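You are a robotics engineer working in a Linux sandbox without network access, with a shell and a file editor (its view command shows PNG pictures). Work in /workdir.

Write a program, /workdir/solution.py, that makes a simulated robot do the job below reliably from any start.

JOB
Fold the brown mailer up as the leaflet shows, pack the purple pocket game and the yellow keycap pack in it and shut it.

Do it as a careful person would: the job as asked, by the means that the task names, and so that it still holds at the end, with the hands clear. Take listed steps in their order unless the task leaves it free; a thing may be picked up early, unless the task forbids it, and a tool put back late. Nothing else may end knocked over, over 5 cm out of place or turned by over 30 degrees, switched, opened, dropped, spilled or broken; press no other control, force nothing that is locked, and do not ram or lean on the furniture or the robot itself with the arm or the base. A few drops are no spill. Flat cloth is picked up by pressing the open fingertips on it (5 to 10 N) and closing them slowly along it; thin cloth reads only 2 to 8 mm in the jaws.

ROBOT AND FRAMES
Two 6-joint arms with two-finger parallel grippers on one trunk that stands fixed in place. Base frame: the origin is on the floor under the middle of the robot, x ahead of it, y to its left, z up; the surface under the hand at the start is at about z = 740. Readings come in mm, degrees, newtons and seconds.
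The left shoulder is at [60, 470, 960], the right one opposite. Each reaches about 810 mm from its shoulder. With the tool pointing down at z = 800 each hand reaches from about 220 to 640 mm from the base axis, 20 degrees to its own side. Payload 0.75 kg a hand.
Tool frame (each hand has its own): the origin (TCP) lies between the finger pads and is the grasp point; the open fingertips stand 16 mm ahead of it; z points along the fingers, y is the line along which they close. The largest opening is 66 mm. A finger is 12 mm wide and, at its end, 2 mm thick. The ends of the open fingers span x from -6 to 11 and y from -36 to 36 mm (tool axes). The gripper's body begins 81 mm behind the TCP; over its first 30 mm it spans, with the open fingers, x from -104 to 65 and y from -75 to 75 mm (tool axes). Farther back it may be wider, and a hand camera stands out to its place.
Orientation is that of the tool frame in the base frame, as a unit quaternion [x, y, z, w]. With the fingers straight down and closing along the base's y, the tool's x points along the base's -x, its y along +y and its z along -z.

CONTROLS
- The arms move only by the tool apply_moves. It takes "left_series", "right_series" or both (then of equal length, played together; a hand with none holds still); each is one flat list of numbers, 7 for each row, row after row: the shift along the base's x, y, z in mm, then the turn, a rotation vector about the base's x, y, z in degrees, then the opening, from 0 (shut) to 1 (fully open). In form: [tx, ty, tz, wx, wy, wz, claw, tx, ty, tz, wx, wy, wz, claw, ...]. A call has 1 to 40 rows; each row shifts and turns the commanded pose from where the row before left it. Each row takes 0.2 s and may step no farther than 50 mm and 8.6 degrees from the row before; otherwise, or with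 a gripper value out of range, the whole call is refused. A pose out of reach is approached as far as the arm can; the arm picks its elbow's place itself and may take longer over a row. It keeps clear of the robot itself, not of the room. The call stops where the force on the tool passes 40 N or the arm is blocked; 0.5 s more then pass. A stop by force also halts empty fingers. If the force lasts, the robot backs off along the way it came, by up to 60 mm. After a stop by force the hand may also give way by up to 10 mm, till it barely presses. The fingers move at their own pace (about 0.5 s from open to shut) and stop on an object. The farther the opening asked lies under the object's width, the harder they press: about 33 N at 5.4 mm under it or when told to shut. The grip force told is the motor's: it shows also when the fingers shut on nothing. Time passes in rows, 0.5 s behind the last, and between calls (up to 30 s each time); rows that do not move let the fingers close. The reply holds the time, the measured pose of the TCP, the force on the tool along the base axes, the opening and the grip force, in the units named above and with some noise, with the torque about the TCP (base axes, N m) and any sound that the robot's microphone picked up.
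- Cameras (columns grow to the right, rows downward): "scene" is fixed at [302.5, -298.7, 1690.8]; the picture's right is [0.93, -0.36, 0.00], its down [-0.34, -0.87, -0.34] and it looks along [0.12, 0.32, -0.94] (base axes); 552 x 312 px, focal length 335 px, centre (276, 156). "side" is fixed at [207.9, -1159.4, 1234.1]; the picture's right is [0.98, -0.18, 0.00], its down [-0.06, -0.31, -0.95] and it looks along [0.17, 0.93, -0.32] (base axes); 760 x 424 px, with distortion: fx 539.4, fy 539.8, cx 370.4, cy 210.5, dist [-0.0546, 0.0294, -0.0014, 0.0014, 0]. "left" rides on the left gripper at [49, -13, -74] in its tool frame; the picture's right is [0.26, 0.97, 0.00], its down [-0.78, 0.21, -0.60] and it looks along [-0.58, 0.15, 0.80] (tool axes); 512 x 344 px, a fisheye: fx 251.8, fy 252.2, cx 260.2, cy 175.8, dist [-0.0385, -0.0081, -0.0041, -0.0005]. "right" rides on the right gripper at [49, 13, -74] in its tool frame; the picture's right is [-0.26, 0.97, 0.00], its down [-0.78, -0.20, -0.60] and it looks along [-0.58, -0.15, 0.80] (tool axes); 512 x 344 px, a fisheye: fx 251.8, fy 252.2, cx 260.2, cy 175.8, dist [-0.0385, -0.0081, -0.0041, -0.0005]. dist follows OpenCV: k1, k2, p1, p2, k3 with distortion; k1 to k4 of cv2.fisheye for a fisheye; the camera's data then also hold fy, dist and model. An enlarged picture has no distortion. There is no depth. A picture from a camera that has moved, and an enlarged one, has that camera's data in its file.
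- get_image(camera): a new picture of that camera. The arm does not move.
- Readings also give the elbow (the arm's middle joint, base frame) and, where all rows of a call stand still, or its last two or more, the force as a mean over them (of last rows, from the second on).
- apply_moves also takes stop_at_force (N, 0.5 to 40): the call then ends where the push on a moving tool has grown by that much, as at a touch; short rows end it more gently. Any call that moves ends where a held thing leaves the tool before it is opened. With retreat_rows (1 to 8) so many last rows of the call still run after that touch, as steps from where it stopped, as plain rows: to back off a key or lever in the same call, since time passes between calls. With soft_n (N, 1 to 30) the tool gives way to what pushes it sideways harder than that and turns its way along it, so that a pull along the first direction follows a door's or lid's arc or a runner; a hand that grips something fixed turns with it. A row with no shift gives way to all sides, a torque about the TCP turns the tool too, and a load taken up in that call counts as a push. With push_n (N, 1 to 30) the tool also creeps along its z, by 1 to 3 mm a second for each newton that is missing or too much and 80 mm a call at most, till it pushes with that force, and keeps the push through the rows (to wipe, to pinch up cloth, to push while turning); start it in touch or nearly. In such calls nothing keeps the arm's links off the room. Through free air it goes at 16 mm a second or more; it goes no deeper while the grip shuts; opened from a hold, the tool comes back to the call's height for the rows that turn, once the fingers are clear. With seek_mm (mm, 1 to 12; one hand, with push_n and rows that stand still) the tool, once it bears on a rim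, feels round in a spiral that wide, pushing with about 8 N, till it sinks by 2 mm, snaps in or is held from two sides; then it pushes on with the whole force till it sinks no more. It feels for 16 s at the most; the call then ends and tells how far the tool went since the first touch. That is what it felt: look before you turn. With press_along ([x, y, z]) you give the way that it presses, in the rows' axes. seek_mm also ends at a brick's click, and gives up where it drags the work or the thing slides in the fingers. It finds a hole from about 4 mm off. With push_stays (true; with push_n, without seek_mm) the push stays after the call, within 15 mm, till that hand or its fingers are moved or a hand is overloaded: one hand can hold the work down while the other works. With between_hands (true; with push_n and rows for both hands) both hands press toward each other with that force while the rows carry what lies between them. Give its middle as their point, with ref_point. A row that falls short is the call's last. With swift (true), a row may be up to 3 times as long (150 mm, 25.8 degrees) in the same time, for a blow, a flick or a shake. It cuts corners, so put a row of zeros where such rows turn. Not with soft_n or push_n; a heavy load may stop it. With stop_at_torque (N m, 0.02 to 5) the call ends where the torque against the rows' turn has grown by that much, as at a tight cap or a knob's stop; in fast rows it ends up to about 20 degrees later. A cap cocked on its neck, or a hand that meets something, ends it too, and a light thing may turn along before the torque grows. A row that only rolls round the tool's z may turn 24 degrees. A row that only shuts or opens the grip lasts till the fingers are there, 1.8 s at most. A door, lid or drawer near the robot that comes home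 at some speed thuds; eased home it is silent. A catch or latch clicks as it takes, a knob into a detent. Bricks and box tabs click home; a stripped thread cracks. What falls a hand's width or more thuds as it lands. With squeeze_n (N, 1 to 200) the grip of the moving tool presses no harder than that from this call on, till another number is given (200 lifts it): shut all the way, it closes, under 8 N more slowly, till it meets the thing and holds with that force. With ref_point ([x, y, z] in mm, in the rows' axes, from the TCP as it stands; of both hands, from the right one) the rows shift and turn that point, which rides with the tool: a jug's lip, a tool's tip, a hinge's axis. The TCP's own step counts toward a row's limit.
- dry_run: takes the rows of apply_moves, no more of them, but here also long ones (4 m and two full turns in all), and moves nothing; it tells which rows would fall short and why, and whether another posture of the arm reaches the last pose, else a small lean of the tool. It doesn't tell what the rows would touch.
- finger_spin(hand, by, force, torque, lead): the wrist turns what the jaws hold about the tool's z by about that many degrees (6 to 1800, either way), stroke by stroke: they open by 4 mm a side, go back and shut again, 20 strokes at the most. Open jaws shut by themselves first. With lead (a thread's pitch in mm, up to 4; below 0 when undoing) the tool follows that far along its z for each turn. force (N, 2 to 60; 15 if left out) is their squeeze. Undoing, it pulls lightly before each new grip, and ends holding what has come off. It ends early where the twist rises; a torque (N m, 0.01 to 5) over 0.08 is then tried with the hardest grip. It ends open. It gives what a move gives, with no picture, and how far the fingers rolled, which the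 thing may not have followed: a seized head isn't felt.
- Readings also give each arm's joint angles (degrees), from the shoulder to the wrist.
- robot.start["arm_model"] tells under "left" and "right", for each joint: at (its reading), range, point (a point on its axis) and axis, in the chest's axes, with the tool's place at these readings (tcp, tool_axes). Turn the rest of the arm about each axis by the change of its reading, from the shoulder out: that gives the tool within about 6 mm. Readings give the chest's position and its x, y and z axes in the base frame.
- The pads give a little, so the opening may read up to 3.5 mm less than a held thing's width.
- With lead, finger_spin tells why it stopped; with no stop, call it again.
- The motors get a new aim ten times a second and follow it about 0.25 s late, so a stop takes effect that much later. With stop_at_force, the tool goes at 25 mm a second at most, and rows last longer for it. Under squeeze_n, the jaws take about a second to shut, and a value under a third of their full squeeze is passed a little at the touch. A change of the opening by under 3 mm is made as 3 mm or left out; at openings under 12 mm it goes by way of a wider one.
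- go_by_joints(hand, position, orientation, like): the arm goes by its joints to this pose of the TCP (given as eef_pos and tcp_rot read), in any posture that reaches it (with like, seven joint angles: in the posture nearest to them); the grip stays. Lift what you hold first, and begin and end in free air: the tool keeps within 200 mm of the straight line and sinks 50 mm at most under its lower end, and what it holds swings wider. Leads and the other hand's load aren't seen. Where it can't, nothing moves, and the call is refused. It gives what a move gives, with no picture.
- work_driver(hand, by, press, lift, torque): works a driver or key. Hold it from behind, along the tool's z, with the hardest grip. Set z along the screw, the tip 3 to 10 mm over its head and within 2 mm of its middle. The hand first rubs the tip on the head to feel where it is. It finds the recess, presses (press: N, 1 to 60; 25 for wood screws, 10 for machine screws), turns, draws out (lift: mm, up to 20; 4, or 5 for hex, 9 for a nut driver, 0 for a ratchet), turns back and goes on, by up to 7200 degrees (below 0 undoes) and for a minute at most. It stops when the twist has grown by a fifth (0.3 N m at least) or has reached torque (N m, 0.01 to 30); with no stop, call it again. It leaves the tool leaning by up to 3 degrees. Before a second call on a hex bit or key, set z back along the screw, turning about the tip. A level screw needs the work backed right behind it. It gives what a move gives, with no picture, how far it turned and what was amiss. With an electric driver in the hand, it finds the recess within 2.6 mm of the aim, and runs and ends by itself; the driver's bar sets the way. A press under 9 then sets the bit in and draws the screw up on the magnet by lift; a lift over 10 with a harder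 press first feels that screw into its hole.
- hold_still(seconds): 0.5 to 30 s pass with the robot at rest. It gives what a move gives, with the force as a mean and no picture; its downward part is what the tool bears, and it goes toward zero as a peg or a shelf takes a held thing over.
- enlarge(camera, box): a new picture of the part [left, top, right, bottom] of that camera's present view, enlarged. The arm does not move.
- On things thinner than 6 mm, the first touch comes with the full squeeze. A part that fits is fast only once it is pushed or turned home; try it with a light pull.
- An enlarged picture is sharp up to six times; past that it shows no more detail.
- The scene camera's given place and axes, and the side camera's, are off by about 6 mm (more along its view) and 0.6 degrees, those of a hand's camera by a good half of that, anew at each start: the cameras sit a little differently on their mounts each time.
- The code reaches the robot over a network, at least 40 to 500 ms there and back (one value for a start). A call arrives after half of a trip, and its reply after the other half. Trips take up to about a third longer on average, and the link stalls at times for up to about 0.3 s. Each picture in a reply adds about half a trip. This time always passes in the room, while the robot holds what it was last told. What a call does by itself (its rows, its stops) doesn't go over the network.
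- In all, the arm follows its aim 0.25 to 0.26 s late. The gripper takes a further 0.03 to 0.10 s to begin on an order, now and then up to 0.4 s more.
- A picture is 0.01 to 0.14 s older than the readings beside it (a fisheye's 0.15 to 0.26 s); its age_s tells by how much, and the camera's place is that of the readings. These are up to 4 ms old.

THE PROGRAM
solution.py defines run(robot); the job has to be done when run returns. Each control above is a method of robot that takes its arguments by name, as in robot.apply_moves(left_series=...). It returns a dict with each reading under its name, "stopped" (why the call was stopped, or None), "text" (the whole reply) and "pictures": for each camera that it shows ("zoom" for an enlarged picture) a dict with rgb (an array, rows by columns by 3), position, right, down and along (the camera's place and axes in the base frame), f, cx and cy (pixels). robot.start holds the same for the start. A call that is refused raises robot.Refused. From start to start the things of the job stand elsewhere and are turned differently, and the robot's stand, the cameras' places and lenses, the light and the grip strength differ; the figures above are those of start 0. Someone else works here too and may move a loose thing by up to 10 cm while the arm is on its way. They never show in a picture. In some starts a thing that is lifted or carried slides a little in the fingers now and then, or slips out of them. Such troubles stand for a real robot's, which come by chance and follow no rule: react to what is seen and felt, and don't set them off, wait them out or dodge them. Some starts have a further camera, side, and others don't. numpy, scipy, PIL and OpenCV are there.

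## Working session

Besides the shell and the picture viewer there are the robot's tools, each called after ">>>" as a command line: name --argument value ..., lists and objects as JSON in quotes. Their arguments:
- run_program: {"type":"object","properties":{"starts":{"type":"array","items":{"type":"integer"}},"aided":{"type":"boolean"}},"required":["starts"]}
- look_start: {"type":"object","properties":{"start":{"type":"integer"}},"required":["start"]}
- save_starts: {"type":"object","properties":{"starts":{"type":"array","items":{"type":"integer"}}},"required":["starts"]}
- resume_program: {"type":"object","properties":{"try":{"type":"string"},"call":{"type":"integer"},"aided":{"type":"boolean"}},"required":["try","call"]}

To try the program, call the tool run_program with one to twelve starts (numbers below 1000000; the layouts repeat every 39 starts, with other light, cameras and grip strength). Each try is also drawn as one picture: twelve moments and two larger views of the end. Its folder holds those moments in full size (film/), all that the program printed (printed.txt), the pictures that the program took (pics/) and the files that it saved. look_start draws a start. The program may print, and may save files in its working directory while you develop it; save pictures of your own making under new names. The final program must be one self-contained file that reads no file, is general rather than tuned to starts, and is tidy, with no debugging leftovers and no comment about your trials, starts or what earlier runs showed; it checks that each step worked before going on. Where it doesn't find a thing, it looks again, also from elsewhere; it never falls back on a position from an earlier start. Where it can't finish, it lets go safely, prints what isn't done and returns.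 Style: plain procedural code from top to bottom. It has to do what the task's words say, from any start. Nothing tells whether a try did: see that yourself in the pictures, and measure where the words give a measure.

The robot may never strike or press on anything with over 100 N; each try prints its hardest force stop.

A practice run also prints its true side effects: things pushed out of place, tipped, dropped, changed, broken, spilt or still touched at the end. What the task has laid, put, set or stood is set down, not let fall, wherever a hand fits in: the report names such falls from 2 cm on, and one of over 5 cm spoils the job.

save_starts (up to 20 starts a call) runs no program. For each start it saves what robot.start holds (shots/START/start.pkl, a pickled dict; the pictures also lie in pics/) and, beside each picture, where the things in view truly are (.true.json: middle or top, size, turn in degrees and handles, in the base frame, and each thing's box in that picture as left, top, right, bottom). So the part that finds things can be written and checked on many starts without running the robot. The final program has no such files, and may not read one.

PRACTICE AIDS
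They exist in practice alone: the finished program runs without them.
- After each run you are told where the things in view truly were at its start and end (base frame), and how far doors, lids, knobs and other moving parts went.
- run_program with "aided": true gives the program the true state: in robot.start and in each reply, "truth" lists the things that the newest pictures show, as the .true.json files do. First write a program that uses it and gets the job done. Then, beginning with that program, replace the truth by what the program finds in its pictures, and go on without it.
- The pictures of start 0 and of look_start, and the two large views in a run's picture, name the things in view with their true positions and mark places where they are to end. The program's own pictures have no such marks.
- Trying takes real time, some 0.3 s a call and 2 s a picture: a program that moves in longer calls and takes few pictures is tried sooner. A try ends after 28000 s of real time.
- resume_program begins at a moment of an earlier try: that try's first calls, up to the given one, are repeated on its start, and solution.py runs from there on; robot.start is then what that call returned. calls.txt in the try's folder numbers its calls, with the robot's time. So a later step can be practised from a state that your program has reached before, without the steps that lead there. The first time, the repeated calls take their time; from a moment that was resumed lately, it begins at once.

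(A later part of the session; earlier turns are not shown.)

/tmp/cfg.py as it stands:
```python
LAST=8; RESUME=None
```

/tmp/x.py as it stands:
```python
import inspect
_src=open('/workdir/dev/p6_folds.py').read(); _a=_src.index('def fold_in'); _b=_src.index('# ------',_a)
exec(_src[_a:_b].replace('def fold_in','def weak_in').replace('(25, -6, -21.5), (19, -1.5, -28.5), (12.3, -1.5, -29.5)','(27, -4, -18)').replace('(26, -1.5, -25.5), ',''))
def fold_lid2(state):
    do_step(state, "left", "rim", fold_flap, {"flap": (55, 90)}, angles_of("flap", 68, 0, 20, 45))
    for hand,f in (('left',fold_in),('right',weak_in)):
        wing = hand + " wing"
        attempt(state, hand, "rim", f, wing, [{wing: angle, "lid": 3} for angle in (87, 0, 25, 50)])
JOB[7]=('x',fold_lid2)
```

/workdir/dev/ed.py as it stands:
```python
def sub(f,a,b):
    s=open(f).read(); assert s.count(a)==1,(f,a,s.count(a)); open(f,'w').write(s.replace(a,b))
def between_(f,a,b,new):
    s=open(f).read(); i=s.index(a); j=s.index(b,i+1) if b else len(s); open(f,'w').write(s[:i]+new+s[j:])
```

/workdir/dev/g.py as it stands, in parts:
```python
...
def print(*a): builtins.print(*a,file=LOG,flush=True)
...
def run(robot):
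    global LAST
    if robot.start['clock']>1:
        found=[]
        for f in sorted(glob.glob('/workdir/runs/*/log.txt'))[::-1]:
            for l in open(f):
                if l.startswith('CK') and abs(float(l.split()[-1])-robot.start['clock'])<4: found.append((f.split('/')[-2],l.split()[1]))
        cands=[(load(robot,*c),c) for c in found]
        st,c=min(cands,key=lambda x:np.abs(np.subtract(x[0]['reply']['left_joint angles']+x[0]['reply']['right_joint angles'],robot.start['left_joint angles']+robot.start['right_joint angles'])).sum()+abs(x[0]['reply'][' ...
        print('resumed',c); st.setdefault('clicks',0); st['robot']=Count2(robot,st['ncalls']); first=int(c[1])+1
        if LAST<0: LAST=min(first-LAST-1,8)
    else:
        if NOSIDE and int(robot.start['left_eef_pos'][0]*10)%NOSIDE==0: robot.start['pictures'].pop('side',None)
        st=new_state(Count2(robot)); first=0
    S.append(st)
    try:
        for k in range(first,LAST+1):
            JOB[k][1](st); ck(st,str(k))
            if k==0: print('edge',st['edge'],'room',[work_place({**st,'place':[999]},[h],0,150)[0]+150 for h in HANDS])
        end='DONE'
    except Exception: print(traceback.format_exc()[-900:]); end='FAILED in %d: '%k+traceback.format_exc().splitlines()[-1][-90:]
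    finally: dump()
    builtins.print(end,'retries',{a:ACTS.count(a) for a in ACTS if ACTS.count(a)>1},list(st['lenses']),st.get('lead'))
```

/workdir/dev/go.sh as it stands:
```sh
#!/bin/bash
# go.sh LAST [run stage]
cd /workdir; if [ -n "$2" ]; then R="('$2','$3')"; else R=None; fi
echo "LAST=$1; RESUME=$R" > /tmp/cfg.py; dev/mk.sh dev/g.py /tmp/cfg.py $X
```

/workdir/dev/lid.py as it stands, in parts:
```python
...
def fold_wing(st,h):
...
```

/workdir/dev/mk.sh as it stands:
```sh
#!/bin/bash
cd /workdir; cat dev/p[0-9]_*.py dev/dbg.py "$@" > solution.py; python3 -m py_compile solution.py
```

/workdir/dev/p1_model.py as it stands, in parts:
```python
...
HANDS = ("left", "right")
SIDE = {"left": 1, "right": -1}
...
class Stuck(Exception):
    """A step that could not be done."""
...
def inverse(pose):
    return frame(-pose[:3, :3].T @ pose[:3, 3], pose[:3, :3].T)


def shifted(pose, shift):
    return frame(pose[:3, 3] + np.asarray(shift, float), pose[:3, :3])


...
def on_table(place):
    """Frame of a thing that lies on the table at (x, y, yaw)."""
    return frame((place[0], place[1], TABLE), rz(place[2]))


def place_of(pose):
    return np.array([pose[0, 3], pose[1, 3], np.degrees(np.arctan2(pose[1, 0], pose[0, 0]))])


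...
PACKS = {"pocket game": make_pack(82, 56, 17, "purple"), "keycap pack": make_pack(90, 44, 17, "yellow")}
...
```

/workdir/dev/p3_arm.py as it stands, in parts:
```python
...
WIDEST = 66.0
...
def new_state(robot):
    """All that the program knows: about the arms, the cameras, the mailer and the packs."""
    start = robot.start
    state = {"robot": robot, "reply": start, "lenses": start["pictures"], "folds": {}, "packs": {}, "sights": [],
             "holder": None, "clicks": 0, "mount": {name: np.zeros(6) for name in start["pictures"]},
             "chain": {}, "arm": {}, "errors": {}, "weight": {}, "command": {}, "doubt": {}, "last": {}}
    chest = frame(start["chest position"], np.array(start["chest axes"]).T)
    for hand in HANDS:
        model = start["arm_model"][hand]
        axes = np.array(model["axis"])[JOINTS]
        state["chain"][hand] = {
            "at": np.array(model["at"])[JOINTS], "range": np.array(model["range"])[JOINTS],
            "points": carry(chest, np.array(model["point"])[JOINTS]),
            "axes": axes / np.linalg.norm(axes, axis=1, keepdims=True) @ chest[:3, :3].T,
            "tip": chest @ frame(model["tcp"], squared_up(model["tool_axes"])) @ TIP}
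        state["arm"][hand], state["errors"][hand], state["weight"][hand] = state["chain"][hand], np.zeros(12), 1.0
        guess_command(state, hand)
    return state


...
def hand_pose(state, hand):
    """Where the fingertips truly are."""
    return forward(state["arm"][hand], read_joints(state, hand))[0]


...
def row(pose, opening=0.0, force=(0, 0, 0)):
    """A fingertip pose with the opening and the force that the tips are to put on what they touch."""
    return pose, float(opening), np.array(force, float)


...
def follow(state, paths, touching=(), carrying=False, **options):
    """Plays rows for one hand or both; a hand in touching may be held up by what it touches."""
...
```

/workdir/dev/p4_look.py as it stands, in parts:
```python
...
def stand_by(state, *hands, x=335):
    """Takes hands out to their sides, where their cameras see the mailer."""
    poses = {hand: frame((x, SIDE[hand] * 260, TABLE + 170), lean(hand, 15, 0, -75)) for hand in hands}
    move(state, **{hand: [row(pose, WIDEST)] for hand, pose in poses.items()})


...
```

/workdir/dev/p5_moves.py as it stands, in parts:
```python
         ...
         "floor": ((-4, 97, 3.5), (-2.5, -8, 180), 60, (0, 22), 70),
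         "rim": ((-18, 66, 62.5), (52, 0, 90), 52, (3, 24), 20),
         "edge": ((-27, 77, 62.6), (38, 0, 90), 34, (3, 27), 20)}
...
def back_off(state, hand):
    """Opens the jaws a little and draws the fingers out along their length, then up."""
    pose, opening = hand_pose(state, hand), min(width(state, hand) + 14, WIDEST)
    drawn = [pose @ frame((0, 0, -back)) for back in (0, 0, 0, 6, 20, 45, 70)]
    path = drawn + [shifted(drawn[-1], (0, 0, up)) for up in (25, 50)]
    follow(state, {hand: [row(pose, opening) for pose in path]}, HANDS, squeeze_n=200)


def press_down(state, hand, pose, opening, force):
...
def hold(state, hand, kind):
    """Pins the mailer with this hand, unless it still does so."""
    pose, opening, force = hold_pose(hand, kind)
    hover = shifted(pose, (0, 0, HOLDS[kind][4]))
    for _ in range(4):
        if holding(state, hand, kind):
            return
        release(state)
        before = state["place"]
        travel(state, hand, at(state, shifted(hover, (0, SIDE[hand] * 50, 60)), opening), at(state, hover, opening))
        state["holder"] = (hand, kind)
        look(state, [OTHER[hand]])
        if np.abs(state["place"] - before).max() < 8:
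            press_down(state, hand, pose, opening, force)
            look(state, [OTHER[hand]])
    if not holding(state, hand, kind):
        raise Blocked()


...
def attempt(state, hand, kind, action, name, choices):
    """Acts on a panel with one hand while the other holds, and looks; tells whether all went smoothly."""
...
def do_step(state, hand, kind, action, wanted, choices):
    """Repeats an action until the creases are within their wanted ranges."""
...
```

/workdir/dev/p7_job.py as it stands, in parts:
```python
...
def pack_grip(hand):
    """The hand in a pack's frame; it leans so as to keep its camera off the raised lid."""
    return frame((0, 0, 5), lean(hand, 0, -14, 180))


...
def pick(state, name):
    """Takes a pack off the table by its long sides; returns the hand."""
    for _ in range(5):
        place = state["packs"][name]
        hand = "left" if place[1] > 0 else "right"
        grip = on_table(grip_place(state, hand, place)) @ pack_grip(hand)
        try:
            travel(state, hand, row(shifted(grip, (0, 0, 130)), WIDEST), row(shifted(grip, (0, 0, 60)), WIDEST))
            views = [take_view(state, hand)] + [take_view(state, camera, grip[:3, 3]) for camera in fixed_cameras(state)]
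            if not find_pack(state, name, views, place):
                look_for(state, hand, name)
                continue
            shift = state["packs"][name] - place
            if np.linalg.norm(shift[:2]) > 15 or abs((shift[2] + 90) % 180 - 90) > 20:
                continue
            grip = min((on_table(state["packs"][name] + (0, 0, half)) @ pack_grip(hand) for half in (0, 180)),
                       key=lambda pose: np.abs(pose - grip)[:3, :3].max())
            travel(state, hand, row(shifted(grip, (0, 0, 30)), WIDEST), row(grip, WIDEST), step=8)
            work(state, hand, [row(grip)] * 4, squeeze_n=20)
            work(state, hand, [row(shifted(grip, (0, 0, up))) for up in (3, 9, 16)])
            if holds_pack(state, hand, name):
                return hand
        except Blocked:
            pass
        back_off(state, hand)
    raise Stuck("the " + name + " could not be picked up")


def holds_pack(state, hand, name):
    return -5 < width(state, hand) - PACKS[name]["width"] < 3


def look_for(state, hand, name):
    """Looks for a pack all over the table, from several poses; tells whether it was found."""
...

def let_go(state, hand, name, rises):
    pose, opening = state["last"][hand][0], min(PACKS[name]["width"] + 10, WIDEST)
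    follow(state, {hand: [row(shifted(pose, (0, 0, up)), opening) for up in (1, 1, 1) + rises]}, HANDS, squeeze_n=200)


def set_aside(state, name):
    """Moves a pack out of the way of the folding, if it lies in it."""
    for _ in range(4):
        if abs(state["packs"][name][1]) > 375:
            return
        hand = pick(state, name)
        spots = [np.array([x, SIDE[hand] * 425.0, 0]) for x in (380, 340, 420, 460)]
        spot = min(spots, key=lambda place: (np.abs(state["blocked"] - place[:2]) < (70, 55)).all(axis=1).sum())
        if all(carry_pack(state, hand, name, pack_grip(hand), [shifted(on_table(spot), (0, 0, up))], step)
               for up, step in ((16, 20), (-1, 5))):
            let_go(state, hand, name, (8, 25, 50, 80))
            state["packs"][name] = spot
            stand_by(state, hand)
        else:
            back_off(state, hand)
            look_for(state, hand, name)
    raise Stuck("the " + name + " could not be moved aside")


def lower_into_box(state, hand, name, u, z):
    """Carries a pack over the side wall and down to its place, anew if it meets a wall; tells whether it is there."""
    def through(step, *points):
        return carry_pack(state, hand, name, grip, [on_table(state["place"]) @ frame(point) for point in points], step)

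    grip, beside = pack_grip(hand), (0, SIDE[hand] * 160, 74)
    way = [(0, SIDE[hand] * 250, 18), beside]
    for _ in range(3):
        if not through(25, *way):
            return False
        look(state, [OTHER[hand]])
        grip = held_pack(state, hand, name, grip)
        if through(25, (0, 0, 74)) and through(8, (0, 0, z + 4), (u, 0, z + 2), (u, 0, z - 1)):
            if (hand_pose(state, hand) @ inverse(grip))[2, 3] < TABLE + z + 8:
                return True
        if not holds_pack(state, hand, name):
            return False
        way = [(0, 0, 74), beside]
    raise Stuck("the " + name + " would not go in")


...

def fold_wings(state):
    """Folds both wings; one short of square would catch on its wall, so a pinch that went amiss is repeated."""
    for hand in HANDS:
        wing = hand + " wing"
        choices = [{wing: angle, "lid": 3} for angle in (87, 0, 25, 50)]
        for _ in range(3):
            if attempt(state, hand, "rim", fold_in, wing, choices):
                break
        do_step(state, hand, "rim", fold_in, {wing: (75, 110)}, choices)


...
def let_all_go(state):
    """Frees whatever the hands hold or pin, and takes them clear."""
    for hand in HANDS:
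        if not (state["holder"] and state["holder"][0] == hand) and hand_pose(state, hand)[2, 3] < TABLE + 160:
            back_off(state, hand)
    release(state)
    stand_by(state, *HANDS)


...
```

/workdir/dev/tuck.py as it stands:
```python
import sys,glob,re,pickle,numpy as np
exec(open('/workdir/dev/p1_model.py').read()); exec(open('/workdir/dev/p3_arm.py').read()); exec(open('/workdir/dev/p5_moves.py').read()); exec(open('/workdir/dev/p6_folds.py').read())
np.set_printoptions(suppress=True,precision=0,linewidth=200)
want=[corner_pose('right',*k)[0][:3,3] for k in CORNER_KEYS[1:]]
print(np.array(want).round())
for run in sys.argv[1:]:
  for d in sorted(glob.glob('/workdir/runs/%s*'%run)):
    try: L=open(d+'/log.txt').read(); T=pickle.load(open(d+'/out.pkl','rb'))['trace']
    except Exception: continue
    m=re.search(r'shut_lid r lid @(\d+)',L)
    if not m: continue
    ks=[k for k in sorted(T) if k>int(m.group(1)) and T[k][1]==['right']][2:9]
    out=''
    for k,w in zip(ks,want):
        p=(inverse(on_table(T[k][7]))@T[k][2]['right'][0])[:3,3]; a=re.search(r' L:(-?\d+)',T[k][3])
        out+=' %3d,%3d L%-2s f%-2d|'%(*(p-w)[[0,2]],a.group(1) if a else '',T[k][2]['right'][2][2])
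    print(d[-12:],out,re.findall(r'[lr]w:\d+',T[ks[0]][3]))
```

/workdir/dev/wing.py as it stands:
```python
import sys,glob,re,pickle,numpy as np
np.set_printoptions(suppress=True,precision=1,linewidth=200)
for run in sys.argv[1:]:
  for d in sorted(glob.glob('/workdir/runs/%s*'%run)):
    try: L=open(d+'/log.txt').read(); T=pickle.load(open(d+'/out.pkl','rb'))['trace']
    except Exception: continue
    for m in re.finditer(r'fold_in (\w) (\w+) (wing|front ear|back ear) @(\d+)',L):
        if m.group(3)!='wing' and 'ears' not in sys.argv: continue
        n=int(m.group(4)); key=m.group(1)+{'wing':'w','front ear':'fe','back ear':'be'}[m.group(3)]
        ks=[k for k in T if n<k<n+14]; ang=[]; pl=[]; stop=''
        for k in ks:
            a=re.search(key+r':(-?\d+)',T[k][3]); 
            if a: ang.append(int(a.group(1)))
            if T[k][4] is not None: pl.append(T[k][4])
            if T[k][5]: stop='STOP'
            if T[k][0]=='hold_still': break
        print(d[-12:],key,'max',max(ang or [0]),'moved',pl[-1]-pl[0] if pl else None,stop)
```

```bash
cd /workdir; python3 dev/wing.py 087; python3 dev/tuck.py 087 | tail -1; cat runs/087*/log.txt | cut -c1-130
```

```text
087_start165 lw max 157 moved [ 0. -1.  0.] 
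087_start165 rw max 160 moved [ 1. -1.  0.] 
087_start165 lw max 156 moved [ 0. -2. -1.] 
087_start165 rw max 161 moved [ 0. -1.  0.] 
087_start165 lw max 156 moved [ 1. -2.  0.] 
087_start165 rw max 165 moved [0. 0. 0.] 
087_start165 lw max 157 moved [ 0. -2.  0.] 
087_start165 rw max 164 moved [ 0. -1.  1.] 
087_start165 lw max 156 moved [ 0. -2.  0.] 
087_start165 lw max 162 moved [ 1. -1. -1.] 
087_start165 rw max 165 moved [1. 0. 0.] 
087_start165   -5, -1 L9  f0 |  -1,  3 L19 f0 |  10, 12 L27 f6 |  17, 21 L27 f17| -18,138 L12 f-1|   2, 85 L12 f0 |  20,  3 L12 f0 | ['lw:90', 'rw:67']
resumed ('084_start165', '6')
  L32 [388   0  -4] h382 d[-2.2 -2.6  0.8] t0 rt 87/93 ri 92/85 lt 87/92 li 92/86
  L33 [388   0  -5] h382 d[-1.8 -3.   0.4] t0 rt 87/94 ri 92/85 lt 87/92 li 92/86
fold_flap l flap @281
  L34 [388   0  -5] h389 d[-1.9 -3.5  0.2] t0 rt 87/95 ri 92/84 FL 68/67 lt 87/92 li 92/86
fold_in l left wing @291
  L35 [388  -1  -5] h411 d[-1.9 -3.5 -0.1] t0 rt 87/95 ri 92/84 LI 0/0 lt 87/92 li 92/86 lw 95/90
  L36 [387  -1  -5] h352 d[-1.8 -1.8 -0.3] t0 lt 87/92 li 92/86 rt 87/94 ri 92/84
  L37 [389  -2  -6] h366 d[-1.6 -2.2 -0.7] t0 lt 87/94 li 92/86 lw 95/90 rt 87/94 ri 92/84
weak_in r right wing @310
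  L38 [390  -1  -4] h360 d[-1.6 -2.4 -0.4] t0 lt 87/94 li 92/85 lw 95/90 LI 1/0 rt 87/94 ri 92/84 rw 85/67
CK 7 321 t 864.1
shut_lid r lid @321
  L39 [389  -2  -5] h386 d[-1.9 -2.5 -1.1] t0 lt 87/93 lw 95/90 li 92/85 rt 87/94 ri 92/84 rw 85/67
  L40 [390  -1  -4] h346 d[-2.3 -3.3 -0.2] t0 lt 87/94 li 92/85 lw 95/90 rt 87/94 ri 92/84 rw 85/67
  L41 [385  -2  -5] h360 d[-2.1 -2.7 -0.4] t0 lt 87/94 li 92/85 lw 95/90 LI 12/12 FL 73/72 rt 87/94 ri 92/84 rw 85/62
  L42 [383  16  -7] h448 d[-1.3 -3.7 -0. ] t0 rw 85/79 rt 87/94 ri 92/84 lw 95/90 lt 87/94 li 92/85
  L43 [381  35  -9] h455 d[-1.7 -3.2  0.4] t0 rw 85/77 rt 87/94 ri 92/84 lw 95/90 lt 87/94 li 92/85
  L44 [381  53 -10] h439 d[-1.9 -4.   0.2] t0 rw 85/77 rt 87/94 ri 92/84 lw 95/90 lt 87/94 li 92/85
  L45 [382  71 -11] h468 d[-1.9 -3.4  0. ] t0 rw 85/79 rt 87/94 ri 92/84 lw 95/90 lt 87/94 li 92/85
  L46 [383  71 -11] h450 d[-1.3 -3.4  0. ] t0 rw 85/79 rt 87/94 ri 92/84 LI 12/13 lw 90/90 lt 87/94 li 92/85
  L47 [383  89 -12] h438 d[-2.1 -3.9  0.3] t0 rw 85/78 rt 87/94 ri 92/84 lt 87/94 li 92/85
  L48 [380 110 -16] h460 d[-2.2 -3.5  0.3] t0 rw 85/74 rt 87/94 ri 92/84 lt 87/94 li 92/85
  L49 [380 130 -18] h422 d[-2.9 -3.5  0.5] t0 rw 85/74 rt 87/94 ri 92/84 lt 87/94 li 92/85
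  L50 [380 148 -21] h374 d[-2.8 -3.8  0.2] t0 rw 85/73 rt 87/94 ri 92/84 lt 87/94 li 92/85
  L51 [380 149 -21] h336 d[-2.7 -4.2  0.3] t0 rw 85/73 rt 87/94 ri 92/84 LI 14/13 lw 85/90 lt 87/94 li 92/85
  L52 [382 169 -24] h351 d[-2.4 -3.4  0.5] t0 rw 85/74 rt 87/94 ri 92/84 lw 85/90 lt 87/94 li 92/85
  L53 [384 189 -26] h408 d[-3.  -3.1  0.1] t0 rw 85/75 rt 87/94 ri 92/84 lw 85/90 lt 87/94 li 92/85
  L54 [387 207 -28] h340 d[-2.9 -4.2 -0.1] t0 rw 85/76 rt 87/94 ri 92/84 lw 85/90 lt 87/94 li 92/85
   STOP 411 stopped in row 7 (right hand): the arm was blocked; the commanded pose is now the measured
  L55 [391 226 -31] h316 d[-3.2 -4.6 -0.2] t0 rw 85/74 rt 87/94 ri 92/84 lw 85/90 lt 87/94 li 92/85
  L56 [391 227 -31] h318 d[-2.7 -3.9 -0.2] t0 rw 85/74 rt 87/94 ri 92/84 LI 7/13 lw 87/90 lt 87/94 li 92/85
  L57 [390 220 -34] h378 d[-2.  -4.6  0.4] t0 lt 87/94 lw 87/99 li 92/85 LI 7/12 rt 87/94 rw 85/67 ri 92/84
  L58 [391 217 -35] h358 d[-0.9 -5.1 -0.6] t0 lt 87/94 li 92/85 lw 87/97 LI 7/12 rt 87/94 ri 92/84 rw 85/67
fold_in r right wing @427
  L59 [392 216 -34] h426 d[-0.9 -5.   0. ] t0 lt 87/94 li 92/85 LI 6/7 rt 87/94 ri 92/84 rw 86/92
shut_lid r lid @438
  L60 [391 216 -34] h415 d[-1.9 -4.8  0.1] t0 lt 87/94 li 92/85 rw 86/92 rt 87/94 ri 92/84
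  L61 [391 216 -34] h402 d[-1.9 -4.8  0.1] t0 lt 87/94 li 92/85 rw 86/92 rt 87/94 ri 92/84
  L62 [392 215 -34] h376 d[-1.2 -4.9 -0.2] t0 lt 87/94 li 92/85 lw 87/90 LI 14/12 FL 74/72 rw 86/92 rt 87/94 ri 92/84
  L63 [392 216 -34] h277 d[-3.2 -4.7  0.5] t0 rt 87/94 rw 86/104 ri 92/84 lt 87/94 li 92/85
  L64 [393 215 -35] h264 d[-2.7 -5.2 -0.8] t3 rt 87/95 ri 92/84 rw 86/92 lt 87/94 li 92/85
fold_in l left wing @461
  L65 [394 211 -35] h302 d[-2.7 -4.4  0.2] t1 rt 87/95 ri 92/84 rw 86/92 LI 7/9 lw 93/91 lt 87/94 li 92/85
  L66 [394 206 -35] h380 d[-1.5 -5.  -0.4] t0 lt 87/94 lw 93/103 li 92/85 rw 86/92 rt 87/95 ri 92/84
  L67 [394 204 -36] h366 d[-1.6 -5.1 -0.2] t0 lt 87/94 li 92/85 lw 93/99 rt 87/95 rw 86/92 ri 92/84
fold_in r right wing @480
  L68 [395 204 -36] h388 d[-1.  -4.4 -0.2] t0 lt 87/94 li 92/85 LI 4/5 rt 87/94 ri 92/84 rw 87/94
shut_lid r lid @491
  L69 [396 203 -37] h403 d[-1.3 -4.5 -0.6] t0 lt 87/94 li 92/85 LI 4/9 rw 87/94 rt 87/94 ri 92/84
  L70 [396 203 -37] h402 d[-1.3 -4.7 -0.6] t0 lt 87/94 li 92/85 LI 4/9 rw 87/94 rt 87/94 ri 92/84
  L71 [396 203 -37] h368 d[-2.2 -4.3 -0.8] t0 lt 87/94 li 92/85 lw 93/90 LI 14/12 FL 74/72 rw 87/94 rt 87/94 ri 92/84
  L72 [395 204 -36] h304 d[-2.6 -4.4 -0.1] t0 rt 87/94 rw 87/105 ri 92/84 lt 87/94 li 92/85
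  L73 [396 202 -37] h290 d[-2.7 -4.3 -0. ] t3 rt 87/95 ri 92/84 rw 87/94 lt 87/94 li 92/85
fold_in l left wing @514
  L74 [397 198 -37] h324 d[-2.9 -4.7 -0.2] t1 rt 87/95 ri 92/84 rw 87/94 LI 7/9 lw 87/91 lt 87/94 li 92/85
  L75 [398 196 -38] h388 d[-1.5 -4.2 -0.1] t0 lt 87/94 lw 87/106 li 92/85 LI 7/10 rw 87/94 rt 87/95 ri 92/84
  L76 [399 194 -39] h379 d[-1.4 -5.  -0.8] t0 lt 87/94 li 92/85 lw 87/97 LI 7/10 rw 87/94 rt 87/95 ri 92/84
fold_in r right wing @533
  L77 [399 193 -39] h435 d[-0.9 -4.1 -1. ] t0 lt 87/94 li 92/85 lw 87/92 LI 6/5 rw 87/98 rt 87/94 ri 92/84
shut_lid r lid @544
  L78 [399 193 -39] h400 d[-1.  -4.3  0. ] t0 lt 87/94 li 92/85 rw 87/98 rt 87/94 ri 92/84
   STOP 550 stopped in row 10 (left hand): the force on the tool passed its limit at 43 N (the reading
  L79 [399 193 -39] h397 d[-1.3 -4.2 -0.7] t0 lt 87/94 li 92/85 lw 87/90 LI 10/9 FL 74/72 rw 87/98 rt 87/94 ri 92/84
  L80 [398 193 -38] h313 d[-3.4 -4.1 -0.3] t0 rt 87/94 rw 87/108 ri 92/84 lt 87/94 li 92/85
  L81 [398 192 -39] h300 d[-2.9 -4.8  0.2] t2 rt 87/95 ri 92/84 rw 87/98 lt 87/94 li 92/85
fold_in l left wing @562
  L82 [399 188 -39] h314 d[-2.  -4.7 -0.2] t1 rt 87/95 ri 92/84 rw 87/98 LI 6/8 lw 87/92 lt 87/94 li 92/85
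  L83 [399 183 -40] h380 d[-1.2 -4.5 -0.5] t0 lt 87/94 lw 87/105 li 92/85 LI 6/11 rw 87/98 rt 87/95 ri 92/84
  L84 [401 180 -41] h365 d[-1.  -4.4 -0.1] t0 lt 87/94 li 92/85 lw 87/97 LI 6/11 rw 87/98 rt 87/95 ri 92/84
fold_in r right wing @581
  L85 [401 179 -41] h423 d[-1.  -3.9 -0.6] t0 lt 87/94 li 92/85 lw 87/92 LI 5/6 rw 86/98 rt 87/94 ri 92/84
shut_lid r lid @592
  L86 [400 179 -40] h394 d[-1.9 -4.5 -0.3] t0 lt 87/94 lw 87/92 li 92/85 rw 86/98 rt 87/94 ri 92/84
   STOP 598 stopped in row 10 (left hand): the force on the tool passed its limit at 44 N (the reading
  L87 [400 179 -40] h397 d[-1.8 -3.9 -0.4] t0 lt 87/94 li 92/85 lw 87/92 LI 11/9 FL 75/72 rw 86/98 rt 87/94 ri 92/84
  L88 [399 179 -40] h303 d[-2.9 -3.7 -0. ] t0 rt 87/94 rw 86/108 ri 92/84 lw 87/92 lt 87/94 li 92/85
  L89 [400 179 -40] h306 d[-2.2 -4.4 -0.3] t3 rt 87/95 ri 92/84 rw 86/98 lw 87/92 lt 87/94 li 92/85
fold_in l left wing @610
  L90 [400 175 -41] h344 d[-2.2 -4.4  0.4] t1 rt 87/95 ri 92/84 rw 86/98 LI 10/8 lw 6/92 lt 87/94 li 92/85
fold_in l left wing @621
  L91 [400 174 -40] h337 d[-3.  -3.9  0.7] t0 rt 87/95 ri 92/84 rw 86/98 LI 7/8 lw 88/96 lt 87/94 li 92/85
  L92 [401 173 -41] h367 d[-0.6 -4.3 -0. ] t0 lt 87/94 lw 88/108 li 92/85 rw 86/98 rt 87/95 ri 92/84
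  L93 [402 171 -41] h365 d[-0.7 -4.6 -0.4] t0 lt 87/95 li 92/85 lw 88/101 rw 86/98 rt 87/95 ri 92/84
fold_in r right wing @640
  L94 [403 171 -42] h428 d[-1.4 -4.1 -0.7] t0 lt 87/94 li 92/85 lw 88/97 LI 6/5 rt 87/94 rw 87/98 ri 92/84
Traceback (most recent call last):
  File "solution.py", line 1801, in run
    JOB[k][1](st); ck(st,str(k))
    ~~~~~~~~~^^^^
  File "solution.py", line 1660, in close
    raise Stuck("the lid would not shut")
<run_path>.Stuck: the lid would not shut
```

```bash
cd /workdir/dev; python3 - <<'E'
import sys; sys.path.insert(0,'/workdir/dev')
from ed import *
sub('p5_moves.py','"rim": ((-18, 66, 62.5), (52, 0, 90), 52,','"rim": ((-21, 66, 62.5), (52, 0, 90), 47,')
between_('p7_job.py','def fold_wings','def fold_lid','''def fold_wing(state, hand, kind):
    """Folds a lid wing; short of square it would catch on its wall, so a pinch that went amiss is repeated."""
    wing = hand + " wing"
    choices = [{wing: angle, "lid": 3} for angle in (87, 0, 25, 50)]
    for _ in range(3):
        if attempt(state, hand, kind, fold_in, wing, choices):
            break
    do_step(state, hand, kind, fold_in, {wing: (75, 115)}, choices)


''')
sub('p7_job.py','''45))
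    fold_wings(state)
''','''45))
    for hand in HANDS:
        fold_wing(state, hand, "rim")
''')
sub('p7_job.py','''            fold_wings(state)
''','''            for hand in HANDS[::-1]:
                fold_wing(state, hand, "edge")
''')
sub('p7_job.py','''    for _ in range(5):
        smooth''','''    for _ in range(4):
        smooth''')
E
X=/tmp/x.py ./go.sh 8
```

```text
(no output)
```

>>> resume_program --try "084_start165" --call 275 --aided true

```text
start 165: the program ran to its end; ended at 1055 s after 122 calls; force stops 0; side effects: none; picture: runs/088_start165/film.png
truly, at the start (base frame, mm): brown mailer middle [313.0, -56.0, 741.0], turned -65.0 degrees; purple pocket game middle [393.0, 180.0, 748.0], turned -12.0 degrees; brown mailer inside top [317.0, -54.0, 743.0], turned -65.0 degrees; yellow keycap pack middle [370.0, -384.0, 748.0], turned -172.0 degrees; brown mailer right inner wall middle [386.0, -215.0, 741.0], turned to 0.0 degrees (shut 90.0, open 0.0); brown mailer right wall top middle [373.0, -187.0, 741.0], turned to 0.0 degrees (shut 90.0, open 0.0); brown mailer left back ear middle [342.0, 71.0, 741.0], turned to 0.0 degrees (shut 90.0, open 0.0); brown mailer left lid wing middle [421.0, 96.0, 741.0], turned to 0.0 degrees (shut 90.0, open 0.0); brown mailer right outer wall middle [360.0, -158.0, 741.0], turned to -0.0 degrees (shut 90.0, open 0.0); brown mailer left outer wall middle [266.0, 46.0, 741.0], turned to -0.0 degrees (shut 90.0, open 0.0); brown mailer left wall top middle [253.0, 75.0, 741.0], turned to 0.0 degrees (shut 90.0, open 0.0); brown mailer left inner wall middle [240.0, 103.0, 741.0], turned to 0.0 degrees (shut 90.0, open 0.0); brown mailer right front ear middle [284.0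, -183.0, 741.0], turned to -0.0 degrees (shut 90.0, open 0.0); brown mailer back wall middle [387.0, -22.0, 741.0], turned to -0.0 degrees (shut 90.0, open 0.0); brown mailer lid middle [459.0, 11.0, 741.0], turned to -0.0 degrees (shut 90.0, open 0.0); brown mailer right back ear middle [428.0, -116.0, 741.0], turned to 0.0 degrees (shut 90.0, open 0.0)
truly, at the end (base frame, mm): brown mailer middle [385.0, -1.0, 741.0], turned -93.0 degrees; purple pocket game middle [390.0, 0.0, 751.0], turned 87.0 degrees; brown mailer inside top [389.0, -1.0, 743.0], turned -93.0 degrees; yellow keycap pack middle [390.0, -2.0, 768.0], turned -93.0 degrees; brown mailer right wall top middle [381.0, -81.0, 798.0], turned to 94.3 degrees (shut 90.0, open 0.0); brown mailer left wall top middle [389.0, 79.0, 798.0], turned to 93.5 degrees (shut 90.0, open 0.0); brown mailer right outer wall middle [381.0, -84.0, 770.0], turned to 89.5 degrees (shut 90.0, open 0.0); brown mailer right inner wall middle [382.0, -77.0, 770.0], turned to 84.9 degrees (shut 90.0, open 0.0); brown mailer right lid wing middle [383.0, -72.0, 775.0], turned to 91.6 degrees (shut 90.0, open 0.0); brown mailer left outer wall middle [390.0, 83.0, 770.0], turned to 89.5 degrees (shut 90.0, open 0.0); brown mailer left inner wall middle [389.0, 75.0, 770.0], turned to 85.8 degrees (shut 90.0, open 0.0); brown mailer left lid wing middle [390.0, 68.0, 776.0], turned to 97.0 degrees (shut 90.0, open 0.0); brown mailer lid middle [386.0, -1.0, 796.0], turned to 91.5 degrees (shut 90.0, open 0.0); brown mailer front wall middle [333.0, 2.0, 770.0], turned to 89.4 degrees (shut 90.0, open 0.0); brown mailer tuck flap middle [336.0, 2.0, 769.0], turned to 88.0 degrees (shut 90.0, open 0.0); brown mailer back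 wall middle [437.0, -3.0, 770.0], turned to 91.1 degrees (shut 90.0, open 0.0)
truly, parts that move: brown mailer right inner wall turns from 90 (shut) to 0 (open) degrees: 0 at the start, 0 to 85.9 on the way, 84.9 at the end; brown mailer right wall top turns from 90 (shut) to 0 (open) degrees: 0 at the start, 0 to 95.5 on the way, 94.3 at the end; brown mailer left back ear turns from 90 (shut) to 0 (open) degrees: 0 at the start, 0 to 89.5 on the way, 89.4 at the end; brown mailer left lid wing turns from 90 (shut) to 0 (open) degrees: 0 at the start, 0 to 163.1 on the way, 97 at the end; brown mailer right outer wall turns from 90 (shut) to 0 (open) degrees: -0 at the start, -0 to 90.4 on the way, 89.5 at the end; brown mailer left outer wall turns from 90 (shut) to 0 (open) degrees: -0 at the start, -0 to 90.5 on the way, 89.5 at the end; brown mailer left wall top turns from 90 (shut) to 0 (open) degrees: 0 at the start, 0 to 94.3 on the way, 93.5 at the end; brown mailer left inner wall turns from 90 (shut) to 0 (open) degrees: 0 at the start, 0 to 86.6 on the way, 85.8 at the end
DONE retries {'fold_in:lw': 2, 'shut_lid:LI': 2} ['scene', 'right', 'left'] right
```

```bash
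cd /workdir; python3 dev/wing.py 088; python3 dev/tuck.py 088 | tail -1; cat runs/088*/log.txt | cut -c1-110 | sed 's/[lr][ti] [0-9]*\/[0-9]*//g'
```

```text
088_start165 lw max 159 moved [ 0. -1.  0.] 
088_start165 rw max 158 moved [0. 0. 0.] 
088_start165 lw max 163 moved [0. 0. 0.] 
088_start165   -3, -3 L11 f2 |  -1,  2 L20 f0 |  10, 14 L27 f6 |  -5,139 L10 f0 |   1, 90 L10 f-1| 116, 13 L10 f0 |  97, 12 L10 f-3| ['lw:93', 'rw:67']
resumed ('084_start165', '6')
  L32 [388   0  -4] h378 d[-2.1 -2.6  0.8] t0    
  L33 [388   0  -5] h390 d[-2.  -2.9  0.4] t0    
fold_flap l flap @281
  L34 [388  -1  -5] h412 d[-2.1 -4.2  0.2] t0   FL 68/68  
fold_in l left wing @291
  L35 [388  -2  -5] h398 d[-2.2 -4.4 -0.1] t0   LI 0/0   lw 92/93
  L36 [387  -1  -5] h349 d[-2.3 -2.2 -0.3] t0    
  L37 [388  -2  -5] h330 d[-2.2 -3.2 -0.3] t0    
weak_in r right wing @310
  L38 [388  -2  -4] h338 d[-2.7 -2.7 -0.2] t0   LI 1/0   rw 85/67
CK 7 321 t 863.4
shut_lid r lid @321
  L39 [388  -2  -5] h351 d[-1.4 -2.6 -1.1] t0    rw 85/67 
  L40 [388  -2  -5] h351 d[-1.9 -2.6 -0.6] t0     rw 85/67
  L41 [386  -1  -5] h350 d[-2.4 -2.5 -0.5] t0   lw 92/93 LI 11/10 FL 73/67   r
fold_in r right wing @338
  L42 [385  -1  -4] h383 d[-2.2 -2.4  0.1] t0   LI 6/7 FL 73/67  rw 86/91 
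  L43 [385  -2  -3] h398 d[-1.9 -3.   0.8] t0  rw 86/91  FL 73/67  
  L44 [385  -2  -3] h415 d[-1.8 -2.9  0.6] t0   rw 86/91 FL 73/67  
fold_in l left wing @358
  L45 [383  -2  -4] h436 d[-1.7 -2.6  0.3] t0   rw 86/91 LI 5/7 FL 73/67 lw 85/97  li 
shut_lid r lid @369
  L46 [383  -1  -4] h361 d[-2.1 -2.1 -0.4] t0  lw 85/97  FL 73/67 rw 86/91  
  L47 [384  -1  -4] h381 d[-1.5 -2.5 -1.1] t0   lw 85/97 FL 73/67  rw 86/91 
  L48 [383  -3  -3] h448 d[-1.8 -2.1 -0.2] t0    rw 86/91  lw 85/97 LI 88/91 F
CK 8 397 t 1054.4
```

```bash
cd /workdir/dev; cat > /tmp/x.py <<'E'
_cp=carry_pack; NC={}
def carry_pack(state, hand, name, grip, poses, step):
    ok=_cp(state, hand, name, grip, poses, step); NC[name]=NC.get(name,0)+1
    if (name,NC[name]) in (('pocket game',1),('pocket game',3),('keycap pack',1),('keycap pack',3)):
        p=state['last'][hand][0]; follow(state,{hand:[row(p,66)]*4+[row(p,0)]*4},HANDS); print('DROP',name); return False
    return ok
E
X=/tmp/x.py ./go.sh 6
```

```text
(no output)
```

>>> resume_program --try "084_start162" --call 244 --aided true

```text
start 162: the program ran to its end; ended at 1054 s after 94 calls; force stops 0; side effects: sold game was dropped, not set down; sold caps was dropped, not set down; purple pocket game was let fall 6 cm into its place; yellow keycap pack was let fall 6 cm into its place; picture: runs/089_start162/film.png
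truly, at the start (base frame, mm): brown mailer middle [268.0, -62.0, 741.0], turned -81.0 degrees; purple pocket game middle [383.0, 259.0, 748.0], turned 4.0 degrees; brown mailer inside top [272.0, -62.0, 743.0], turned -81.0 degrees; yellow keycap pack middle [376.0, -308.0, 748.0], turned 93.0 degrees; brown mailer right back ear middle [363.0, -151.0, 741.0], turned to 0.0 degrees (shut 90.0, open 0.0); brown mailer right wall top middle [291.0, -204.0, 741.0], turned to 0.0 degrees (shut 90.0, open 0.0); brown mailer right inner wall middle [296.0, -235.0, 741.0], turned to 0.0 degrees (shut 90.0, open 0.0); brown mailer right outer wall middle [286.0, -173.0, 741.0], turned to -0.0 degrees (shut 90.0, open 0.0); brown mailer right lid wing middle [442.0, -128.0, 741.0], turned to 0.0 degrees (shut 90.0, open 0.0); brown mailer back wall middle [348.0, -50.0, 741.0], turned to -0.0 degrees (shut 90.0, open 0.0); brown mailer right front ear middle [206.0, -177.0, 741.0], turned to -0.0 degrees (shut 90.0, open 0.0); brown mailer lid middle [427.0, -37.0, 741.0], turned to -0.0 degrees (shut 90.0, open 0.0); brown mailer left wall top middle [245.0, 80.0, 741.0], turned to 0.0 degrees (shut 90.0, open 0.0); brown mailer left outer wall middle [250.0, 48.0, 741.0], turned to -0.0 degrees (shut 90.0, open 0.0); brown mailer left back ear middle [330.0, 52.0, 741.0], turned to 0.0 degrees (shut 90.0, open 0.0); brown mailer left inner wall middle [240.0, 110.0, 741.0], turned to 0.0 degrees (shut 90.0, open 0.0)
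truly, at the end (base frame, mm): brown mailer middle [400.0, -6.0, 741.0], turned -93.0 degrees; purple pocket game middle [399.0, -6.0, 751.0], turned 87.0 degrees; brown mailer inside top [404.0, -6.0, 743.0], turned -93.0 degrees; yellow keycap pack middle [397.0, -7.0, 768.0], turned -93.0 degrees; brown mailer right lid wing middle [446.0, -101.0, 850.0], turned to 7.3 degrees (shut 90.0, open 0.0); brown mailer left lid wing middle [457.0, 84.0, 850.0], turned to 0.5 degrees (shut 90.0, open 0.0); brown mailer right wall top middle [396.0, -86.0, 798.0], turned to 93.0 degrees (shut 90.0, open 0.0); brown mailer left wall top middle [404.0, 74.0, 798.0], turned to 92.9 degrees (shut 90.0, open 0.0); brown mailer right outer wall middle [396.0, -89.0, 770.0], turned to 89.5 degrees (shut 90.0, open 0.0); brown mailer left outer wall middle [404.0, 78.0, 770.0], turned to 89.5 degrees (shut 90.0, open 0.0); brown mailer right inner wall middle [396.0, -82.0, 770.0], turned to 86.3 degrees (shut 90.0, open 0.0); brown mailer left inner wall middle [403.0, 70.0, 770.0], turned to 86.4 degrees (shut 90.0, open 0.0); brown mailer right back ear middle [426.0, -87.0, 769.0], turned to 89.4 degrees (shut 90.0, open 0.0); brown mailer tuck flap middle [454.0, -9.0, 925.0], turned to 0.3 degrees (shut 90.0, open 0.0); brown mailer lid middle [453.0, -8.0, 849.0], turned to 0.1 degrees (shut 90.0, open 0.0); brown mailer front wall middle [347.0, -3.0, 770.0], turned to 89.4 degrees (shut 90.0, open 0.0)
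truly, parts that move: brown mailer right back ear turns from 90 (shut) to 0 (open) degrees: 0 at the start, 0 to 89.4 on the way, 89.4 at the end; brown mailer right wall top turns from 90 (shut) to 0 (open) degrees: 0 at the start, 0 to 93 on the way, 93 at the end; brown mailer right inner wall turns from 90 (shut) to 0 (open) degrees: 0 at the start, 0 to 86.3 on the way, 86.3 at the end; brown mailer right outer wall turns from 90 (shut) to 0 (open) degrees: -0 at the start, -0 to 89.5 on the way, 89.5 at the end; brown mailer right lid wing turns from 90 (shut) to 0 (open) degrees: 0 at the start, 0 to 7.3 on the way, 7.3 at the end; brown mailer back wall turns from 90 (shut) to 0 (open) degrees: -0 at the start, -0 to 89.4 on the way, 89.4 at the end; brown mailer right front ear turns from 90 (shut) to 0 (open) degrees: -0 at the start, -0 to -0 on the way, -0 at the end; brown mailer lid turns from 90 (shut) to 0 (open) degrees: -0 at the start, -0 to 0.1 on the way, 0.1 at the end
DONE retries {} ['scene', 'right', 'left'] right
```

```bash
cd /workdir; cat runs/089*/log.txt | cut -c1-110 | sed 's/[lr][ti] [0-9]*\/[0-9]*//g'
```

```text
resumed ('084_start162', '5')
  pack poc True [382.1 423.9  -1.1] 0.86 158 true ([390.0, 419.0, 748.0], 179.0)
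  L28 [396   1  -3] h480 d[-4.   6.6  0.2] t0    
DROP pocket game
  pack poc True [407.3 159.9  -2.6] 0.84 331 true ([412.0, 156.0, 748.0], 177.0)
  pack poc True [407.4 160.6  -2.2] 0.83 145 true ([412.0, 156.0, 748.0], 177.0)
  L29 [396   0  -3] h450 d[-4.2  6.2  0.1] t0    
  L30 [396   0  -3] h489 d[-4.   6.5  0.2] t0    
  held poc h 76 shift [-1.2 -0.1 -3. ] [ 0.5 -1.1 -0.8] est-true [-5.7  4.3 -1.5] 0 @278
DROP pocket game
  pack poc False [407.4 160.6  -2.2] 0.38 161 true ([399.0, -6.0, 751.0], 177.0)
  pack key True [ 380.3 -425.2   -0.1] 0.91 137 true ([381.0, -432.0, 748.0], 179.0)
  L31 [396   0  -2] h371 d[-3.7  5.7  1. ] t0   
DROP keycap pack
  pack key True [ 390.6 -161.5   -2.6] 0.89 263 true ([394.0, -166.0, 748.0], 177.0)
  pack key True [ 391.1 -158.9   -2.8] 0.79 72 true ([394.0, -166.0, 748.0], 177.0)
  L32 [396   0  -2] h351 d[-4.2  6.1  0.6] t0    
  L33 [396  -1  -3] h360 d[-4.3  5.2  0.5] t0    
  held key h 88 shift [ 1.5  0.5 -0.4] [ 0.1 -0.   0.2] est-true [-2.7  6.4 -0.6] 0 @325
DROP keycap pack
  pack key False [ 391.1 -158.9   -2.8] 0.43 29 true ([397.0, -7.0, 768.0], 177.0)
CK 6 338 t 1051.5
```

```bash
cd /workdir/dev; cat > /tmp/e.py <<'E'
import sys; sys.path.insert(0,'/workdir/dev')
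from ed import *
between_('p7_job.py','def let_go','def lower_into_box','''def let_go(state, hand, name, rises):
    pose, opening = state["last"][hand][0], min(PACKS[name]["width"] + 10, WIDEST)
    path = [row(shifted(pose, (0, 0, up)), opening) for up in (1, 1, 1) + rises]
    follow(state, {hand: path}, HANDS, squeeze_n=200)


def put_down(state, hand, name, height):
    """Carries the held pack at that height to a free spot at the hand's own side; tells whether it lies there."""
    spots = [np.array([x, SIDE[hand] * 425.0, 0]) for x in (380, 340, 420, 460)]
    spot = min(spots, key=lambda place: (np.abs(state["blocked"] - place[:2]) < (70, 55)).all(axis=1).sum())
    grip = pack_grip(hand)
    here = on_table(place_of(hand_pose(state, hand) @ inverse(grip)))
    across = [shifted(pose, (0, 0, height)) for pose in (here, on_table(spot))]
    if not (carry_pack(state, hand, name, grip, across, 20)
            and carry_pack(state, hand, name, grip, [shifted(on_table(spot), (0, 0, -1))], 5)):
        return False
    let_go(state, hand, name, (8, 25, 50, 80))
    state["packs"][name] = spot
    stand_by(state, hand)
    return True


def set_aside(state, name):
    """Moves a pack out of the way of the folding, if it lies in it."""
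    for _ in range(4):
        if abs(state["packs"][name][1]) > 375:
            return
        hand = pick(state, name)
        if not put_down(state, hand, name, 16):
            back_off(state, hand)
            look_for(state, hand, name)
    raise Stuck("the " + name + " could not be moved aside")


''')
sub('p7_job.py','''            if holds_pack(state, hand, name):
                return hand
''','''            if holds_pack(state, hand, name):
                state["picked"] = hand, name
                return hand
''')
sub('p7_job.py','''    """Frees whatever the hands hold or pin, and takes them clear."""
''','''    """Sets down or frees whatever the hands hold or pin, and takes them clear."""
    if state["picked"] and holds_pack(state, *state["picked"]):
        put_down(state, *state["picked"], 78)
''')
sub('p7_job.py','''    follow(state, {hand: path}, HANDS, squeeze_n=200)


def put_down''','''    follow(state, {hand: path}, HANDS, squeeze_n=200)
    state["picked"] = None


def put_down''')
sub('p5_moves.py','''    follow(state, {hand: [row(pose, opening) for pose in path]}, HANDS, squeeze_n=200)
''','''    follow(state, {hand: [row(pose, opening) for pose in path]}, HANDS, squeeze_n=200)
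    state["picked"] = None
''')
sub('p3_arm.py','''             "holder": None, "clicks": 0, "mount"''','''             "holder": None, "picked": None, "clicks": 0, "mount"''')
sub('g.py',"st.setdefault('clicks',0);","st.setdefault('clicks',0); st.setdefault('picked',None);")
E
python3 /tmp/e.py; cat p[0-9]_*.py | grep -v "# DEV" > /tmp/final.py; awk 'length>120{print FILENAME":"FNR": "$0}' p[0-9]_*.py; python3 -m pyflakes /tmp/final.py 2>&1 | head; wc /tmp/final.py; python3 - <<'E'
import ast,re
s=open('/tmp/final.py').read(); t=ast.parse(s)
names=[n.name for n in t.body if isinstance(n,(ast.FunctionDef,ast.ClassDef))]+[x.id for n in t.body if isinstance(n,ast.Assign) for tg in n.targets for x in ast.walk(tg) if isinstance(x,ast.Name)]
print([n for n in names if len(re.findall(r'\b'+n+r'\b',s))<2])
for f in ast.walk(t):
    if isinstance(f,ast.FunctionDef):
        loads={x.id for x in ast.walk(f) if isinstance(x,ast.Name) and isinstance(x.ctx,ast.Load)}
        st={x.id for x in ast.walk(f) if isinstance(x,ast.Name) and isinstance(x.ctx,ast.Store)}|{a.arg for a in f.args.args}
        un=st-loads-{'_'}
        if un: print(f.name,un)
print(set(k for k in re.findall(r'"(\w+)":',s) if s.count('"%s"'%k)<2))
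E
```

```text
p2_vision.py:139:         top = top + top_view(view, np.float32(image), centre, np.array(slack) + size * CELL, TABLE + shape["thickness"] / 2)
p2_vision.py:145:         scores = cv2.matchTemplate(top, inside, cv2.TM_CCORR) - cv2.matchTemplate(np.maximum(top, 2 * top), ring, cv2.TM_CCORR)
p3_arm.py:92:         guess[:3] += np.clip(np.degrees(np.linalg.lstsq(np.cross(axes, points[4] - points[:3]).T, miss, rcond=0.02)[0]), -25, 25)
p4_look.py:175:     masks = [silhouette(view, view["camera"], shape, placed(shape, on_table(place), folds)) for shape, place, folds in things]
p4_look.py:218:             shade = np.where(hidden(view, known_things(state)), -1, np.clip(np.maximum(view["yellow"], view["purple"]), -1, 1))
p6_folds.py:55:         return at(state, finger_at((178, SIDE[hand] * v, z), wing_grip(hand, 0, 43, 0)[:3, :3], opening, (0, 0, 1)), opening)
p6_folds.py:60:     path = [scoop(*key) for key in steps((134, 20, 44), (130, 4, 44), (113, 3.5, 44), (104, 6, 34), (94, 10.5, 16), count=4)]
p6_folds.py:115:     keys = steps((50, 159, 24, 23), (48, 141, 28, 0), count=3) + steps((48, 141, 28), (46, 110, 40), (50, 80, 50), count=5)
p6_folds.py:162: ROLL_KEYS = [(90, 48, 40, 42, 24), (90, 68, 36, 44, 16), (90, 92, 34, 48, 11),       # outer, top, inner, way along it, tilt
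p6_folds.py:177:     return on_panel({"left outer": outer, "left top": top, "left inner": inner}, "left inner", (0, 147.1 + along, 0))[1:]
p6_folds.py:221:     work(state, hand, [at(state, shifted(pose, (0, 0, -down)), 0, (0, 0, -force)) for down, force in keys], squeeze_n=12)
p6_folds.py:297:     travel(state, hand, *[at(state, shifted(pose, shift), opening) for shift in ((0, SIDE[hand] * 150, 30), (0, 0, 18))])
p7_job.py:27:             views = [take_view(state, hand)] + [take_view(state, camera, grip[:3, 3]) for camera in fixed_cameras(state)]
p7_job.py:159:     """Slides the blank nearly square to the robot, clear of the leaflet, and picks the hand that is to raise the lid."""
python3.13: No module named pyflakes
 1697 10750 82732 /tmp/final.py
['run']
swing_back {'name'}
press_back {'name'}
fold_flap {'name'}
shut_lid {'name'}
{'_series'}
```

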